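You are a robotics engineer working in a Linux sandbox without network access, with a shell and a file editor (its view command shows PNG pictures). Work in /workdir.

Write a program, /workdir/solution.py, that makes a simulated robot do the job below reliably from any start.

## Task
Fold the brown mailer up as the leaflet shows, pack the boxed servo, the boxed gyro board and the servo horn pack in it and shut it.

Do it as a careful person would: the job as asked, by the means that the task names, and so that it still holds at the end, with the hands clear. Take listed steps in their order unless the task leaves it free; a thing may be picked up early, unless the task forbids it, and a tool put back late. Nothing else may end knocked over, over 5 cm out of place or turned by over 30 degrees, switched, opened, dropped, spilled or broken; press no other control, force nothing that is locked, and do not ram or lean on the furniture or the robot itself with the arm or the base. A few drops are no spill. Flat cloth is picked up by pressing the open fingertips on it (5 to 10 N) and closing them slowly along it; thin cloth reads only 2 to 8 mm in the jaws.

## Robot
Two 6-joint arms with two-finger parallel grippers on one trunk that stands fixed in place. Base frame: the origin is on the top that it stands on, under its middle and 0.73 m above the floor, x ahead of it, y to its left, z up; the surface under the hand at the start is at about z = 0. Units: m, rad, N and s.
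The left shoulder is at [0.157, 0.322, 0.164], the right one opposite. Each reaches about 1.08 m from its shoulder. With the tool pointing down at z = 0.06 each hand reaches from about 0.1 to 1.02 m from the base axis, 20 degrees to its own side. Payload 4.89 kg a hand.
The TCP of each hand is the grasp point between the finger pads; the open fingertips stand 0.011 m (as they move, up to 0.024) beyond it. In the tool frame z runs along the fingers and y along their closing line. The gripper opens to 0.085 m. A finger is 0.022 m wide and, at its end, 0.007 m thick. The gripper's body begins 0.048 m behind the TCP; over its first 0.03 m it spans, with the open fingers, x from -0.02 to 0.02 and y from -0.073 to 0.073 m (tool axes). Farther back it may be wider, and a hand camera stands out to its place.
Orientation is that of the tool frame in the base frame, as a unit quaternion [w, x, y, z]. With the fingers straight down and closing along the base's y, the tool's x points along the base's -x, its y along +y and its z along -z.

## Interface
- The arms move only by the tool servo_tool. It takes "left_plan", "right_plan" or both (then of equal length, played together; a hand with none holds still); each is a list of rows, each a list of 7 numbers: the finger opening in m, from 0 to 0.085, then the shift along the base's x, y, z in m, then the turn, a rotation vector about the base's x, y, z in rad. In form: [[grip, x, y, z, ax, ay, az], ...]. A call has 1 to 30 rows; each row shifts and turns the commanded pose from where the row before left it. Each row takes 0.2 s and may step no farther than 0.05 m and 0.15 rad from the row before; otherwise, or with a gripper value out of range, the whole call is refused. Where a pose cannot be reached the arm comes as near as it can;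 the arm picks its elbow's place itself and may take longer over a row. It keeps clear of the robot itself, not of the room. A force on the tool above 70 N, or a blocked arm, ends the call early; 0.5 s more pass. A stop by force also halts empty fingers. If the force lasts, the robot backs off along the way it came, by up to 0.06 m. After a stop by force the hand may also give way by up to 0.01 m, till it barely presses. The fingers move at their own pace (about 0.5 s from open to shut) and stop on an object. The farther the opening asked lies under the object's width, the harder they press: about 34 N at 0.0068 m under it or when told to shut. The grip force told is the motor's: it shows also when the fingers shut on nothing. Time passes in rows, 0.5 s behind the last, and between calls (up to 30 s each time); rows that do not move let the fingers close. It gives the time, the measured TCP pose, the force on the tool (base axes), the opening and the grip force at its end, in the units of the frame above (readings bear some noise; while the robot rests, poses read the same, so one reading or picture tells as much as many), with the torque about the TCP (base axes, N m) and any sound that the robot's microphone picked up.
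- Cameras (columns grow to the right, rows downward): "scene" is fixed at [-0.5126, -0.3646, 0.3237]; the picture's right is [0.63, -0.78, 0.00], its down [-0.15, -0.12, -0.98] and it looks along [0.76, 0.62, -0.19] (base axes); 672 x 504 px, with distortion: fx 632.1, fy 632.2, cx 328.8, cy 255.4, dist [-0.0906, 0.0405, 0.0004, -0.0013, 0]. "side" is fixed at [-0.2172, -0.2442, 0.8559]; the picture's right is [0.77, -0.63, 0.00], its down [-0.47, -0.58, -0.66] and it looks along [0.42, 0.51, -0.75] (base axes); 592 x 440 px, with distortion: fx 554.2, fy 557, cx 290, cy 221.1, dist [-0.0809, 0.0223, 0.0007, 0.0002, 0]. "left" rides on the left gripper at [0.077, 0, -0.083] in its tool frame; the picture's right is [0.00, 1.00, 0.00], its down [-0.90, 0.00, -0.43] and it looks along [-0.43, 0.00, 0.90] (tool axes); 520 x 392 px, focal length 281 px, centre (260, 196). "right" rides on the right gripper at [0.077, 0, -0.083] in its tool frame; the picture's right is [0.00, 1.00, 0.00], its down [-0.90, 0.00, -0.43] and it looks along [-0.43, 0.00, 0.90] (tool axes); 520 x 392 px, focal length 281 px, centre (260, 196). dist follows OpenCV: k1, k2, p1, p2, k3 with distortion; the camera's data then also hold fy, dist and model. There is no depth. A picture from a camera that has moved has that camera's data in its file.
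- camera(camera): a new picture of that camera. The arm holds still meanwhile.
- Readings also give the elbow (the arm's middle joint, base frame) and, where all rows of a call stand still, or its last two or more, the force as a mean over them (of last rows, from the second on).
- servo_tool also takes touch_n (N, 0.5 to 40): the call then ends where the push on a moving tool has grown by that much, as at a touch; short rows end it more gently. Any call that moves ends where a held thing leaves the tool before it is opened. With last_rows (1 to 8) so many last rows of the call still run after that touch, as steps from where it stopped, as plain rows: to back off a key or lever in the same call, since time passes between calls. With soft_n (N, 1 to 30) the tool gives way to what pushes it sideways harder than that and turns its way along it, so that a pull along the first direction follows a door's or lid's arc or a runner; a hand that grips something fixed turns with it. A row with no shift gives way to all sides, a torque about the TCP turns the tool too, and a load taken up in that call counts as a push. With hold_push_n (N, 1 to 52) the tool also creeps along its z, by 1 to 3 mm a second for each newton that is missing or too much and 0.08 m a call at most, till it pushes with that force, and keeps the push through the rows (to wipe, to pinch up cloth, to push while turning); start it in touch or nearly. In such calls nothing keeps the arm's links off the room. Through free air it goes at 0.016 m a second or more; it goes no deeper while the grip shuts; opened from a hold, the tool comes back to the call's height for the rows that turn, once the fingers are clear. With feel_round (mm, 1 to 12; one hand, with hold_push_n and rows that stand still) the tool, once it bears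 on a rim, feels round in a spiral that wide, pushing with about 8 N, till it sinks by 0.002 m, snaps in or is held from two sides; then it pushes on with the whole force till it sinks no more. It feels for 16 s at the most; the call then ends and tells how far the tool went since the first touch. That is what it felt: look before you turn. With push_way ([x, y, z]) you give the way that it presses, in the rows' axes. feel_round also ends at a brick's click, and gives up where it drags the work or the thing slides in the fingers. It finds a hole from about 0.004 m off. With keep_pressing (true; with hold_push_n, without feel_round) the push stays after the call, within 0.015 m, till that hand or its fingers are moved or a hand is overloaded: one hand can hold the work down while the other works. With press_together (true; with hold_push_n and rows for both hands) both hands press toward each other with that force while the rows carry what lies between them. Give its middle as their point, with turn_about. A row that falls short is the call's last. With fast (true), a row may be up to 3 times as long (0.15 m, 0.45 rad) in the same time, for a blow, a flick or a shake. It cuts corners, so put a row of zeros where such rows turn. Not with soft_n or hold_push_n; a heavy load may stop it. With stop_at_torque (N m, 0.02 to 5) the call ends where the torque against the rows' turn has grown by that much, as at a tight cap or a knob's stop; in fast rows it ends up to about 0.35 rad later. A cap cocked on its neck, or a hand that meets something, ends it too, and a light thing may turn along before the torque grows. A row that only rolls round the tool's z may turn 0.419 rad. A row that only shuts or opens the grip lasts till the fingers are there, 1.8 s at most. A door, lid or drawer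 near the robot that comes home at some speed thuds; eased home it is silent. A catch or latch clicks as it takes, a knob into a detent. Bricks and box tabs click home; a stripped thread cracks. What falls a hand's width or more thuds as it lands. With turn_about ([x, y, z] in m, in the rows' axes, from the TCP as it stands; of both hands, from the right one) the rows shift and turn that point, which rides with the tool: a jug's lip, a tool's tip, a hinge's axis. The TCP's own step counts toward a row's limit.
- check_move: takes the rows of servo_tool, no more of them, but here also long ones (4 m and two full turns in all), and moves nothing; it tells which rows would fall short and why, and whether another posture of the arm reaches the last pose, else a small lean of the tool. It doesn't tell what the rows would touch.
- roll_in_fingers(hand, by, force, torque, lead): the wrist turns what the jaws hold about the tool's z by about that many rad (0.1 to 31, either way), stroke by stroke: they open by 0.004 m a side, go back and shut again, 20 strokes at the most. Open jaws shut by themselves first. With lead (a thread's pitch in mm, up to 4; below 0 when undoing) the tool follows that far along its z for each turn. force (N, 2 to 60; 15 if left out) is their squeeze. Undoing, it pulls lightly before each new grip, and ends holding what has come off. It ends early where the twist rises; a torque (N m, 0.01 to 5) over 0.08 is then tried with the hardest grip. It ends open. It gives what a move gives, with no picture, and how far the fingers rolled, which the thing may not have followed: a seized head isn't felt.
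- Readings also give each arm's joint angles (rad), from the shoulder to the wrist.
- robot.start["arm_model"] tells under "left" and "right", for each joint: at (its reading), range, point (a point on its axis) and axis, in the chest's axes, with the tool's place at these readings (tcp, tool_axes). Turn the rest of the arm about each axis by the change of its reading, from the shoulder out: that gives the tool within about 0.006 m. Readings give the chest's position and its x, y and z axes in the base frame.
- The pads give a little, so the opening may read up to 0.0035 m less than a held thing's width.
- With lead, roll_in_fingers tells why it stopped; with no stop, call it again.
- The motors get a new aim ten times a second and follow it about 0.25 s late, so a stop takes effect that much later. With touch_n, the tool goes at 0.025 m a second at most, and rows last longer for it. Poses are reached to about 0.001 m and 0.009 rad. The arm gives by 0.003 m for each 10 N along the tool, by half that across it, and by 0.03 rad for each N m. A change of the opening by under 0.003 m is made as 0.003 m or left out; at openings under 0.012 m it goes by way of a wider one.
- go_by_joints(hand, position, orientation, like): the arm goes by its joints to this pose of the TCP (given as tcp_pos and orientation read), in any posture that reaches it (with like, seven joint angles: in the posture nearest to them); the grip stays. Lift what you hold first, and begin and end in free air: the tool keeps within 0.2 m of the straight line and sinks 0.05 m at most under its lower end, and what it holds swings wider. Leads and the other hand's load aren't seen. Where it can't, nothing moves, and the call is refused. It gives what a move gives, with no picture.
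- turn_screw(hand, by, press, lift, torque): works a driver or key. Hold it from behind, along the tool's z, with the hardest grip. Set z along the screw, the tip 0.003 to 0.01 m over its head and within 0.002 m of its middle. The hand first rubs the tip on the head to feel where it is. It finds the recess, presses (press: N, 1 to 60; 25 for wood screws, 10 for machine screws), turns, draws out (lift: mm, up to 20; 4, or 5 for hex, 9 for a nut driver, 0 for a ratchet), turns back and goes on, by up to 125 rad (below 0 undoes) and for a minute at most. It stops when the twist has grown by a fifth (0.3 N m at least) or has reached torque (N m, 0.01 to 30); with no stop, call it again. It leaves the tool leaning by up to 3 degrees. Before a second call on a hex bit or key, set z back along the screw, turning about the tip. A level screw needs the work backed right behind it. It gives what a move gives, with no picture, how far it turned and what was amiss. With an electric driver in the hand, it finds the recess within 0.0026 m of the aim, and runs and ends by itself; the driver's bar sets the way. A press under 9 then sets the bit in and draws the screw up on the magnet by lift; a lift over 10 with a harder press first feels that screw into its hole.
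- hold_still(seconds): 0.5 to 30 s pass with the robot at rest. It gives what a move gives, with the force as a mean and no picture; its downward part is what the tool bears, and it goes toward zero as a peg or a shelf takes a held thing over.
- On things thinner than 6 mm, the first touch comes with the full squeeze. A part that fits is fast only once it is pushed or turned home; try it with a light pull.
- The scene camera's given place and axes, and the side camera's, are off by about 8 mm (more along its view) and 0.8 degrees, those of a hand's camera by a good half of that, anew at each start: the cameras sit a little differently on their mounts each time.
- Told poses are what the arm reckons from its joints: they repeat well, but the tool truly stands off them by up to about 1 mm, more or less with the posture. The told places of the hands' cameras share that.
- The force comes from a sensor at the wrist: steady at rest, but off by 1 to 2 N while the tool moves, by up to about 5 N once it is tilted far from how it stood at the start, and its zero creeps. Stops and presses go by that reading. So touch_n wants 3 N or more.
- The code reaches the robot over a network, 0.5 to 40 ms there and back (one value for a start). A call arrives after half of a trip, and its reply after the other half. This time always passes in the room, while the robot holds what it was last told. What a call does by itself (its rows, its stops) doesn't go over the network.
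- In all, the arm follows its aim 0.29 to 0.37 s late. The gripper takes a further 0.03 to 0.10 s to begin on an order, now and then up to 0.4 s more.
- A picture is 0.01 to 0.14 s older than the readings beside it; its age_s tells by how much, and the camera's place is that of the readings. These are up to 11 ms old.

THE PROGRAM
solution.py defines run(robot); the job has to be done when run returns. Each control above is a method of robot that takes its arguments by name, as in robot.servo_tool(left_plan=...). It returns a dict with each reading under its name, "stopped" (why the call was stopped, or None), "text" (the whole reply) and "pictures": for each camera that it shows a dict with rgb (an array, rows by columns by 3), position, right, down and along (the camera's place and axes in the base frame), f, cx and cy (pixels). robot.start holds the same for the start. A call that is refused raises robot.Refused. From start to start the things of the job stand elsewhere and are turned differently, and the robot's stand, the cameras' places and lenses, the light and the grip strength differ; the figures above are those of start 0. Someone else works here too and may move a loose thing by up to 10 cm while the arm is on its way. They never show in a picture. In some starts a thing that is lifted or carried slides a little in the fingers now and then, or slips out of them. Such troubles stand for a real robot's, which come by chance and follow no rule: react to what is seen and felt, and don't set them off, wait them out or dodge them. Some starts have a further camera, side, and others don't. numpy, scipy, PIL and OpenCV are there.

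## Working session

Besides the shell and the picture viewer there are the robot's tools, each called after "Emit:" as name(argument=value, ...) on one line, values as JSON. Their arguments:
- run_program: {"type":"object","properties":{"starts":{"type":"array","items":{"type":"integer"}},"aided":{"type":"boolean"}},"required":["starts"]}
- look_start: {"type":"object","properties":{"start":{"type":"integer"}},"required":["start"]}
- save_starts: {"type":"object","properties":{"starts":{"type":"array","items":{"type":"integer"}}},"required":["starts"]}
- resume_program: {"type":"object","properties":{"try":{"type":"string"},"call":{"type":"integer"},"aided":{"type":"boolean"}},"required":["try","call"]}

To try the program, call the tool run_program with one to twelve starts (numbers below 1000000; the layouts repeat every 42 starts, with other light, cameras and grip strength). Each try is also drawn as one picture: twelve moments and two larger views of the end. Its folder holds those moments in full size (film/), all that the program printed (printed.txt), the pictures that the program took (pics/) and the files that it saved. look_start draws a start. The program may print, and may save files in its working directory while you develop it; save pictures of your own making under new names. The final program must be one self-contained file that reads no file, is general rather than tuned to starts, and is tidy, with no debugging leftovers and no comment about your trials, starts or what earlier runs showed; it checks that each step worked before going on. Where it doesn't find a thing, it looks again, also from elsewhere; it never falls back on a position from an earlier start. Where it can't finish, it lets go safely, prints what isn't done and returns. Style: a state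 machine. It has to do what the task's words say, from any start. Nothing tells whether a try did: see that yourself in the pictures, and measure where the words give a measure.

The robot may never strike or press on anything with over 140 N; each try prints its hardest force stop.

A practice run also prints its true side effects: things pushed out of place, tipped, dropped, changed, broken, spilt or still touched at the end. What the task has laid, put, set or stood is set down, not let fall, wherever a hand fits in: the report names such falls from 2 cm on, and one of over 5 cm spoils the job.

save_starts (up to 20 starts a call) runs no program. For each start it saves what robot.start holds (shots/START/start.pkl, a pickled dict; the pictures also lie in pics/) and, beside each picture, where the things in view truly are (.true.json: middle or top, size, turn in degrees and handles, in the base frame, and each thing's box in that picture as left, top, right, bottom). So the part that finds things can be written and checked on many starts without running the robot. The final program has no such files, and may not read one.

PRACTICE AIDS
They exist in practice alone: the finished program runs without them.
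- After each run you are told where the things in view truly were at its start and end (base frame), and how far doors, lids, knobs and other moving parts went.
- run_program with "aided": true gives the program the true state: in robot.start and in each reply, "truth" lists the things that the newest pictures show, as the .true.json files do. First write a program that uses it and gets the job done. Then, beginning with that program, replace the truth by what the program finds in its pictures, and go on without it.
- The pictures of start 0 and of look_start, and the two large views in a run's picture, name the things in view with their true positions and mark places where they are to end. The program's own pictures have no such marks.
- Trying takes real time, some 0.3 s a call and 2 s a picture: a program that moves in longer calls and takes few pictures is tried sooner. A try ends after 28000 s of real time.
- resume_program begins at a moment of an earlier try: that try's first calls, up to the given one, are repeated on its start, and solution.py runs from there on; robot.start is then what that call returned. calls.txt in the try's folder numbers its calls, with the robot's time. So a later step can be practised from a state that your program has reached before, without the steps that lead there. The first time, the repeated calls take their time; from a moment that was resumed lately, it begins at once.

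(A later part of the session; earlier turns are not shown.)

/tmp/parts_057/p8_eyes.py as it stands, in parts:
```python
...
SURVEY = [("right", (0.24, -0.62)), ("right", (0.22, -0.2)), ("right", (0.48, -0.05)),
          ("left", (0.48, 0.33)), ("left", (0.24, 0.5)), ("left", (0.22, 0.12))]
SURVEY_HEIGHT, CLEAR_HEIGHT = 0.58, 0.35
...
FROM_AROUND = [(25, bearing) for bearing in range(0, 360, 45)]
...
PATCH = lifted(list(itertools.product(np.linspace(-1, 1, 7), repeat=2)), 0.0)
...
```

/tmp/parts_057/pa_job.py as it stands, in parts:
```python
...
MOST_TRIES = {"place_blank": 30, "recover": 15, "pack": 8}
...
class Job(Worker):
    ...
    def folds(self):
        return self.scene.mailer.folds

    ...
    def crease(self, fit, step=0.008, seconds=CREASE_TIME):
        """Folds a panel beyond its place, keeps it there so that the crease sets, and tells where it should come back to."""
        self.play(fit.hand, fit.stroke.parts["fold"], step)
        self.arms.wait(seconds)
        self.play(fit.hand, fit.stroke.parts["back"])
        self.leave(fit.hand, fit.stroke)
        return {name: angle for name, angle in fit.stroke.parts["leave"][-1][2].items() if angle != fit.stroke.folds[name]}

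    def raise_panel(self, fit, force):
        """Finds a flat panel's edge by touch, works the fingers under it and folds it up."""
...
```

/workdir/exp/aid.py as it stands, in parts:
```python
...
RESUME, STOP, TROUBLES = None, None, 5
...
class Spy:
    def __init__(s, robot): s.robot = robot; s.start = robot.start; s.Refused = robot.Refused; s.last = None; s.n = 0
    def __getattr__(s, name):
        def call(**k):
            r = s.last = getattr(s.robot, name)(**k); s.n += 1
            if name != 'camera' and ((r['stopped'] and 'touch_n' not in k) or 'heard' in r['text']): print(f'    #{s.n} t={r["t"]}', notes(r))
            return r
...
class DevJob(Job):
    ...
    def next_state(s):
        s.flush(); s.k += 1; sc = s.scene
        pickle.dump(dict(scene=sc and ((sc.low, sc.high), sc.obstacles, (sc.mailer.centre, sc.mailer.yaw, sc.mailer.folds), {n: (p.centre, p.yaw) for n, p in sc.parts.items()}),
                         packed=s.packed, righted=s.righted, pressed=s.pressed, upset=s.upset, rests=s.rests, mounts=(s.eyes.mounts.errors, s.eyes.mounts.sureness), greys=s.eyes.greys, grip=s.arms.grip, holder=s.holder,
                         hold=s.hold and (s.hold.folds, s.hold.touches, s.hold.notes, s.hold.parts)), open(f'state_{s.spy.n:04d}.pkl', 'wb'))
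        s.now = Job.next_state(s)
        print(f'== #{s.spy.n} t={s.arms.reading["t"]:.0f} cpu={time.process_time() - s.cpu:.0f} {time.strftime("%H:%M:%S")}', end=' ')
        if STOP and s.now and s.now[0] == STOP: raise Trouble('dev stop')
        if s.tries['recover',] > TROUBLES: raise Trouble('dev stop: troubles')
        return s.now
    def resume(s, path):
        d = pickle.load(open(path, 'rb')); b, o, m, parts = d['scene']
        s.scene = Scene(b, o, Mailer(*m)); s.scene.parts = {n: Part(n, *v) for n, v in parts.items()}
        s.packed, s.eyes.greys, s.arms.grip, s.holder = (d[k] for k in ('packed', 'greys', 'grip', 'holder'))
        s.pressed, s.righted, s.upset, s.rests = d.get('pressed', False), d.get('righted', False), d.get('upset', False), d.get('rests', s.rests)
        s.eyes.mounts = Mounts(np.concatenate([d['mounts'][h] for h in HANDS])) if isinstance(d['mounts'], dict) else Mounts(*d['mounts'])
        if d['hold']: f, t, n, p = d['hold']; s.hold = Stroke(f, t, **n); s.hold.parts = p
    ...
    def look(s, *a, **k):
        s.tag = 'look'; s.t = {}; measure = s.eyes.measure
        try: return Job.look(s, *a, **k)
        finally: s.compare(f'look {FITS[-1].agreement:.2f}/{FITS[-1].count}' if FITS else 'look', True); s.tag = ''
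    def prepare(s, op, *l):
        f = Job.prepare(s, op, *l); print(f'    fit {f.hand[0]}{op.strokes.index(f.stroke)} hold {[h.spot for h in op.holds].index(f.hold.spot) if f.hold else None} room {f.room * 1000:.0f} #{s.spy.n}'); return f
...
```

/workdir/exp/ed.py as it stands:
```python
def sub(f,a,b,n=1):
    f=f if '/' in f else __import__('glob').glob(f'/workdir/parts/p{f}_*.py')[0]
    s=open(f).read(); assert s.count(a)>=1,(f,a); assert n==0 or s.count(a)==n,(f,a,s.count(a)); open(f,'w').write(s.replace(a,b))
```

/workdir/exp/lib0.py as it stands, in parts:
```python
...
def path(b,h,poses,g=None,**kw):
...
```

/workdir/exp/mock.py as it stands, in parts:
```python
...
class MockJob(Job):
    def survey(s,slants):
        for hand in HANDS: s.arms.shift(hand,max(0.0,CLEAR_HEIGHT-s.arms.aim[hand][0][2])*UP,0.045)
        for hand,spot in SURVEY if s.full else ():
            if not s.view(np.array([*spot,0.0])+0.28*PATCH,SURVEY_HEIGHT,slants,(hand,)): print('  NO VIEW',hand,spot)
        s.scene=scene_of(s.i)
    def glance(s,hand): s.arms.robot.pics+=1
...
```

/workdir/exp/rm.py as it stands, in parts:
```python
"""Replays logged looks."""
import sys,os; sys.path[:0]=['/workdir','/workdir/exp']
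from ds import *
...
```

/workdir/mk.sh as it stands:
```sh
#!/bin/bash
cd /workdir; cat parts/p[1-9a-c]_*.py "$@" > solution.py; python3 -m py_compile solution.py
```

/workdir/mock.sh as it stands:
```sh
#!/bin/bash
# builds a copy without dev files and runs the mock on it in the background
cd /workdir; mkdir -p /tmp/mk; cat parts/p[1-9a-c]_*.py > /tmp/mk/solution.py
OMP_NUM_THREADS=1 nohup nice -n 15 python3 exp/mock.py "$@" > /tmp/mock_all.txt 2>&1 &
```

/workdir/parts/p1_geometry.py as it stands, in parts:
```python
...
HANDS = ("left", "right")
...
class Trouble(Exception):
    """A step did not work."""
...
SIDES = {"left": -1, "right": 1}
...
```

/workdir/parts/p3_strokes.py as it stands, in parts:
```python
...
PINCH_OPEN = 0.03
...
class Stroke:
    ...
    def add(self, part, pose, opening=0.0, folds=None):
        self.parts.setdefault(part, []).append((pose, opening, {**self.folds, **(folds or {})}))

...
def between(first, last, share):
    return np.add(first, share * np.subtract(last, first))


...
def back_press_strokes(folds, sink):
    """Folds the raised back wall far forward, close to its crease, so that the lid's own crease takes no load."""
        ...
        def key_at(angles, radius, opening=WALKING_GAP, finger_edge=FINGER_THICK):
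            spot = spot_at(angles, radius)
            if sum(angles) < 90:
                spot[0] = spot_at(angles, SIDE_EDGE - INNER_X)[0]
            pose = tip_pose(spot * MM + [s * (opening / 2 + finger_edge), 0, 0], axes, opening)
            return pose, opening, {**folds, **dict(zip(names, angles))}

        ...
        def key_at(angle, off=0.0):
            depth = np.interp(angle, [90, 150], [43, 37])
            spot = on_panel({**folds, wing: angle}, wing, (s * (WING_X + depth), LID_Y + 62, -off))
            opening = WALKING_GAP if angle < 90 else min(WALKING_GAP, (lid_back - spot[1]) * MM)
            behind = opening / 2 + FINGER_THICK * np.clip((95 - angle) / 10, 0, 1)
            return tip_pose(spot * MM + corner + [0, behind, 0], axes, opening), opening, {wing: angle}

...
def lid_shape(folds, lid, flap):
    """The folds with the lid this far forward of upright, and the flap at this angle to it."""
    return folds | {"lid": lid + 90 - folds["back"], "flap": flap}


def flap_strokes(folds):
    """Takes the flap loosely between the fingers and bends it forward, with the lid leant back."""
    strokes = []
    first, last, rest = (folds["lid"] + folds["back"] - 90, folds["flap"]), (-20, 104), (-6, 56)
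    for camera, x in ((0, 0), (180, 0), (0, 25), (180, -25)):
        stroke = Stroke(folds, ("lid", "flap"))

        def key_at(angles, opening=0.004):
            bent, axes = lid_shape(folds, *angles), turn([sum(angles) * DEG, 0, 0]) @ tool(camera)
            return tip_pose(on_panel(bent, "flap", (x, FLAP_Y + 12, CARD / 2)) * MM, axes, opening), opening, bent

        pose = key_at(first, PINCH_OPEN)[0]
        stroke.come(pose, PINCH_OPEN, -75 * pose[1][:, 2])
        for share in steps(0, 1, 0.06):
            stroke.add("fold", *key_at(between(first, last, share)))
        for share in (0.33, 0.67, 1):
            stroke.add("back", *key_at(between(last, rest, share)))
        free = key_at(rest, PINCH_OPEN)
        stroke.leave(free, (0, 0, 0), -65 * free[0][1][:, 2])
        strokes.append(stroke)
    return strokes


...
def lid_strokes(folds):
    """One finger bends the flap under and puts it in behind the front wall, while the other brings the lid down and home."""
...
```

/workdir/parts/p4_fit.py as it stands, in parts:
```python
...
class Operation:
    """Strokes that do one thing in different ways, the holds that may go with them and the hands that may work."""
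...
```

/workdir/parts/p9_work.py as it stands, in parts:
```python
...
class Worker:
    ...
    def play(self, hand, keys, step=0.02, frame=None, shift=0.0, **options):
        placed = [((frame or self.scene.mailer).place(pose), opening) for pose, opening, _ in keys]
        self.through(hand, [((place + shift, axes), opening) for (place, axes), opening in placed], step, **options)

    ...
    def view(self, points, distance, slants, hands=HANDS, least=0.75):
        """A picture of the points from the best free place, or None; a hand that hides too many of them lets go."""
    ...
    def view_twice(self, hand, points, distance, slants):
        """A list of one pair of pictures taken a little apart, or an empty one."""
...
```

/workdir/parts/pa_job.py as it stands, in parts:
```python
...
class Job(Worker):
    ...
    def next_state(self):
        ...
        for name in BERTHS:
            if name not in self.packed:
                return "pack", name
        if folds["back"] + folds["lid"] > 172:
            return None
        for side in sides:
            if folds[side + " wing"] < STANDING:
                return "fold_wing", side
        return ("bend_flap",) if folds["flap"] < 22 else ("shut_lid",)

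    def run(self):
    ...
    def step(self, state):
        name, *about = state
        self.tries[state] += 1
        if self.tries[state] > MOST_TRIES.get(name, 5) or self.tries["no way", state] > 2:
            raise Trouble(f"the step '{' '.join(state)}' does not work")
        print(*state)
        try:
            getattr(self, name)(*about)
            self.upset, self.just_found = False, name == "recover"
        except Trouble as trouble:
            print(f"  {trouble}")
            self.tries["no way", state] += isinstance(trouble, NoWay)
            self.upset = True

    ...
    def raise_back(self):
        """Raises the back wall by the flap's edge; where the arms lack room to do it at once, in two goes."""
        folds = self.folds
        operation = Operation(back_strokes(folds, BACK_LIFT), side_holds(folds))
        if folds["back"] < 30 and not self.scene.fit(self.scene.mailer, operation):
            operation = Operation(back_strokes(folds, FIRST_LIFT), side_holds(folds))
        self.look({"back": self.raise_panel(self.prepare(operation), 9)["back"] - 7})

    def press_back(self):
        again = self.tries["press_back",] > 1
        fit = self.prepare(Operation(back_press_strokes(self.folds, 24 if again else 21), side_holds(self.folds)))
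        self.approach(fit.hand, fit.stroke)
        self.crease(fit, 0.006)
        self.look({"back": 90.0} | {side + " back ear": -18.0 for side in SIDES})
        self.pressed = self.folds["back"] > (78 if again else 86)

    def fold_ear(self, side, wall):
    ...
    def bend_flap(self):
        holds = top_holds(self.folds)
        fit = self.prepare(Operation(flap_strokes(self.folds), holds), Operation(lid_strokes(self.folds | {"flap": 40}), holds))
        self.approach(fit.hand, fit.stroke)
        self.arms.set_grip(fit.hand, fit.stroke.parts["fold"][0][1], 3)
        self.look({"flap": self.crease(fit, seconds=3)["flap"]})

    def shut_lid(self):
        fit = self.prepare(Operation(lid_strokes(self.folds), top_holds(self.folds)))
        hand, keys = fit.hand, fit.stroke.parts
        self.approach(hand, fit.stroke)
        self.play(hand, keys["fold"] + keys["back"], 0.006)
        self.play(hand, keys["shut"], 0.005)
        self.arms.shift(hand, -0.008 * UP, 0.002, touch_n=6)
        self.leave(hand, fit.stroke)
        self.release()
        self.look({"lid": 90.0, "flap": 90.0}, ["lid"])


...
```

```bash
cd /workdir && cat > /tmp/e1.py <<'EOF'
import sys; sys.path.insert(0,'/workdir/exp')
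from ed import sub
sub('a','''        return ("bend_flap",) if folds["flap"] < 22 else ("shut_lid",)
''','''        stiff = folds["flap"] < 40 and folds["lid"] < 25 and self.tries["bend_flap",] < 2
        return ("bend_flap",) if stiff else ("shut_lid",)
''')
sub('a','''        if self.tries[state] > MOST_TRIES.get(name, 5) or self.tries["no way", state] > 2:
            raise Trouble(f"the step '{' '.join(state)}' does not work")
''','''        if self.tries[state] > MOST_TRIES.get(name, 5) or self.tries[NoWay, state] > 2 or self.tries[Knock, state] > 1:
            raise Trouble(f"the step '{' '.join(state)}' does not work")
''')
sub('a','''            self.tries["no way", state] += isinstance(trouble, NoWay)
''','''            self.tries[type(trouble), state] += 1
''')
sub('a','''        self.look({"back": self.raise_panel(self.prepare(operation), 9)["back"] - 7})
''','''        self.look({"back": self.raise_panel(self.prepare(operation), 9)["back"] - 7}, ["back", "flap"])
''')
sub('a','''back_press_strokes(self.folds, 24 if again else 21)''','''back_press_strokes(self.folds, 18 if again else 15)''')
sub('a','''        self.look({"back": 90.0} | {side + " back ear": -18.0 for side in SIDES})
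        self.pressed = self.folds["back"] > (78 if again else 86)
''','''        expected = {"back": 87.0} | {side + " back ear": -18.0 for side in SIDES}
        self.look(expected, [*expected, "front", "flap"])
        self.pressed = self.folds["back"] > (78 if again else 83)
''')
sub('a','''        fit = self.prepare(Operation(flap_strokes(self.folds), holds), Operation(lid_strokes(self.folds | {"flap": 40}), holds))
''','''        fit = self.prepare(Operation(flap_strokes(self.folds), holds), Operation(lid_strokes(lid_shape(self.folds, *FLAP_REST)), holds))
''')
sub('a','''        self.look({"flap": self.crease(fit, seconds=3)["flap"]})
''','''        self.look(self.crease(fit, seconds=4), ["lid", "flap"])
''')
sub('a','''        self.play(hand, keys["fold"] + keys["back"], 0.006)
''','''        self.play(hand, keys["fold"], 0.006)
''')
sub('3','''    first, last, rest = (folds["lid"] + folds["back"] - 90, folds["flap"]), (-20, 104), (-6, 56)
''','''    first = (folds["lid"] + folds["back"] - 90, folds["flap"])
''')
sub('3','''between(first, last, share)))
        for share in (0.33, 0.67, 1):
            stroke.add("back", *key_at(between(last, rest, share)))
        free = key_at(rest, PINCH_OPEN)
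''','''between(first, FLAP_BENT, share)))
        for share in (0.33, 0.67, 1):
            stroke.add("back", *key_at(between(FLAP_BENT, FLAP_REST, share)))
        free = key_at(FLAP_REST, PINCH_OPEN)
''')
sub('3','''def flap_strokes(folds):
''','''FLAP_BENT, FLAP_REST = (-20, 104), (-6, 56)


def flap_strokes(folds):
''')
sub('/workdir/exp/aid.py','''            if name != 'camera' and ((''','''            hp = [l for l in r['text'].split('\\n') if 'hardest' in l]
            if hp and hp[0].split('hardest', 1)[1] != s.hp: s.hp = hp[0].split('hardest', 1)[1]; print(f'    #{s.n} PRESS', s.hp[:150])
            if name != 'camera' and ((''')
sub('/workdir/exp/aid.py','s.last = None; s.n = 0',"s.last = None; s.n = 0; s.hp = ''")
sub('/workdir/exp/aid.py','packed=s.packed, righted','free_front=s.free_front, packed=s.packed, righted')
sub('/workdir/exp/aid.py',"        s.pressed, s.righted, s.upset","        s.free_front = d.get('free_front', 84.0)\n        s.pressed, s.righted, s.upset")
EOF
python3 /tmp/e1.py && grep -h -o "stops so far.*" runs/057_start23/calls.txt | sort | uniq -c | head; grep -rn "hardest" runs/057_start23/*.txt | head -5; ls runs/057_start23 | head -20
```

```text
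runs/057_start23/printed.txt:64:    #343 t=1224.7 ['heard: click, click', 'hardest press of base, trunk or arm so far: 48 N']
runs/057_start23/printed.txt:72:    #401 t=1396.6 ['heard: click, click', 'hardest press of base, trunk or arm so far: 48 N']
runs/057_start23/printed.txt:94:    #554 t=1818.4 ['hardest press of base, trunk or arm so far: 48 N', 'stopped in row 4 (right hand): the held thing left the tool; the commanded pose is now the measured one']
runs/057_start23/printed.txt:96:    #569 t=1863.2 ['hardest press of base, trunk or arm so far: 48 N', 'stopped in row 3 (left hand): the held thing left the tool; the commanded pose is now the measured one']
runs/057_start23/printed.txt:100:    #591 t=1929.3 ['hardest press of base, trunk or arm so far: 48 N', 'stopped in row 3 (left hand): the held thing left the tool; the commanded pose is now the measured one']
calls.txt
film
film.png
log_001.pkl
log_002.pkl
log_003.pkl
log_004.pkl
log_005.pkl
log_006.pkl
log_007.pkl
log_008.pkl
log_009.pkl
log_010.pkl
log_011.pkl
log_012.pkl
log_013.pkl
log_014.pkl
log_015.pkl
log_016.pkl
log_017.pkl
```

```bash
cd /workdir && python3 - <<'EOF'
import sys; sys.path.insert(0,'/workdir/exp')
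from ed import sub
sub('/workdir/exp/aid.py',"        if STOP and s.now and s.now[0] == STOP: raise Trouble('dev stop')","        if STOP and s.now and (s.now[0] == STOP or (STOP == '*' and s.now[0] not in ('search', 'seek', 'recover'))): raise Trouble('dev stop')")
sub('/workdir/exp/mock.py',"""        for hand,spot in SURVEY if s.full else ():
            if not s.view(np.array([*spot,0.0])+0.28*PATCH,SURVEY_HEIGHT,slants,(hand,)): print('  NO VIEW',hand,spot)
""","""        for hand in HANDS[::-1] if s.full else ():
            if not s.view_twice(hand,BEHIND_SHOULDERS[hand],0.42,FROM_AROUND): print('  NO VIEW behind',hand)
            for spot in SURVEY[hand]:
                if not s.view_twice(hand,np.array([*spot,0.0])+0.28*PATCH,SURVEY_HEIGHT,slants): print('  NO VIEW',hand,spot)
        if 'survey' in sys.argv: raise KeyError('surveyed')
""")
EOF
./mock.sh full survey; sleep 100; cat /tmp/mock_all.txt | cut -c1-200
```

```text
0 cpu 2 sim 70 calls 24 pics 16 push 0 park 0 carry 0 | KeyError: 'surveyed' {}
1 cpu 2 sim 66 calls 23 pics 16 push 0 park 0 carry 0 | KeyError: 'surveyed' {}
2 cpu 2 sim 70 calls 24 pics 16 push 0 park 0 carry 0 | KeyError: 'surveyed' {}
3 cpu 2 sim 69 calls 24 pics 16 push 0 park 0 carry 0 | KeyError: 'surveyed' {}
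4 cpu 2 sim 65 calls 23 pics 16 push 0 park 0 carry 0 | KeyError: 'surveyed' {}
5 cpu 2 sim 65 calls 23 pics 16 push 0 park 0 carry 0 | KeyError: 'surveyed' {}
6 cpu 2 sim 69 calls 24 pics 16 push 0 park 0 carry 0 | KeyError: 'surveyed' {}
7 cpu 2 sim 70 calls 24 pics 16 push 0 park 0 carry 0 | KeyError: 'surveyed' {}
8 cpu 2 sim 70 calls 24 pics 16 push 0 park 0 carry 0 | KeyError: 'surveyed' {}
9 cpu 2 sim 70 calls 24 pics 16 push 0 park 0 carry 0 | KeyError: 'surveyed' {}
10 cpu 2 sim 70 calls 24 pics 16 push 0 park 0 carry 0 | KeyError: 'surveyed' {}
11 cpu 2 sim 65 calls 23 pics 16 push 0 park 0 carry 0 | KeyError: 'surveyed' {}
12 cpu 2 sim 69 calls 24 pics 16 push 0 park 0 carry 0 | KeyError: 'surveyed' {}
13 cpu 2 sim 69 calls 24 pics 16 push 0 park 0 carry 0 | KeyError: 'surveyed' {}
14 cpu 2 sim 70 calls 24 pics 16 push 0 park 0 carry 0 | KeyError: 'surveyed' {}
15 cpu 2 sim 64 calls 23 pics 16 push 0 park 0 carry 0 | KeyError: 'surveyed' {}
16 cpu 2 sim 68 calls 24 pics 16 push 0 park 0 carry 0 | KeyError: 'surveyed' {}
17 cpu 2 sim 70 calls 24 pics 16 push 0 park 0 carry 0 | KeyError: 'surveyed' {}
18 cpu 2 sim 70 calls 24 pics 16 push 0 park 0 carry 0 | KeyError: 'surveyed' {}
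19 cpu 2 sim 71 calls 24 pics 16 push 0 park 0 carry 0 | KeyError: 'surveyed' {}
20 cpu 2 sim 64 calls 23 pics 16 push 0 park 0 carry 0 | KeyError: 'surveyed' {}
21 cpu 2 sim 65 calls 23 pics 16 push 0 park 0 carry 0 | KeyError: 'surveyed' {}
22 cpu 2 sim 70 calls 24 pics 16 push 0 park 0 carry 0 | KeyError: 'surveyed' {}
23 cpu 2 sim 68 calls 24 pics 16 push 0 park 0 carry 0 | KeyError: 'surveyed' {}
24 cpu 2 sim 70 calls 24 pics 16 push 0 park 0 carry 0 | KeyError: 'surveyed' {}
25 cpu 2 sim 69 calls 24 pics 16 push 0 park 0 carry 0 | KeyError: 'surveyed' {}
26 cpu 2 sim 71 calls 24 pics 16 push 0 park 0 carry 0 | KeyError: 'surveyed' {}
27 cpu 2 sim 71 calls 24 pics 16 push 0 park 0 carry 0 | KeyError: 'surveyed' {}
28 cpu 2 sim 69 calls 24 pics 16 push 0 park 0 carry 0 | KeyError: 'surveyed' {}
29 cpu 2 sim 65 calls 23 pics 16 push 0 park 0 carry 0 | KeyError: 'surveyed' {}
30 cpu 2 sim 70 calls 24 pics 16 push 0 park 0 carry 0 | KeyError: 'surveyed' {}
31 cpu 2 sim 65 calls 23 pics 16 push 0 park 0 carry 0 | KeyError: 'surveyed' {}
32 cpu 2 sim 70 calls 24 pics 16 push 0 park 0 carry 0 | KeyError: 'surveyed' {}
33 cpu 2 sim 65 calls 23 pics 16 push 0 park 0 carry 0 | KeyError: 'surveyed' {}
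34 cpu 2 sim 70 calls 24 pics 16 push 0 park 0 carry 0 | KeyError: 'surveyed' {}
35 cpu 2 sim 65 calls 23 pics 16 push 0 park 0 carry 0 | KeyError: 'surveyed' {}
36 cpu 2 sim 71 calls 24 pics 16 push 0 park 0 carry 0 | KeyError: 'surveyed' {}
37 cpu 2 sim 70 calls 24 pics 16 push 0 park 0 carry 0 | KeyError: 'surveyed' {}
38 cpu 1 sim 69 calls 24 pics 16 push 0 park 0 carry 0 | KeyError: 'surveyed' {}
39 cpu 2 sim 70 calls 24 pics 16 push 0 park 0 carry 0 | KeyError: 'surveyed' {}
40 cpu 2 sim 70 calls 24 pics 16 push 0 park 0 carry 0 | KeyError: 'surveyed' {}
41 cpu 2 sim 69 calls 24 pics 16 push 0 park 0 carry 0 | KeyError: 'surveyed' {}
```

```bash
cd /workdir && echo "STOP='*'" > /tmp/flags.py && ./mk.sh exp/aid.py /tmp/flags.py && python3 -c "import solution"
```

```text
(no output)
```

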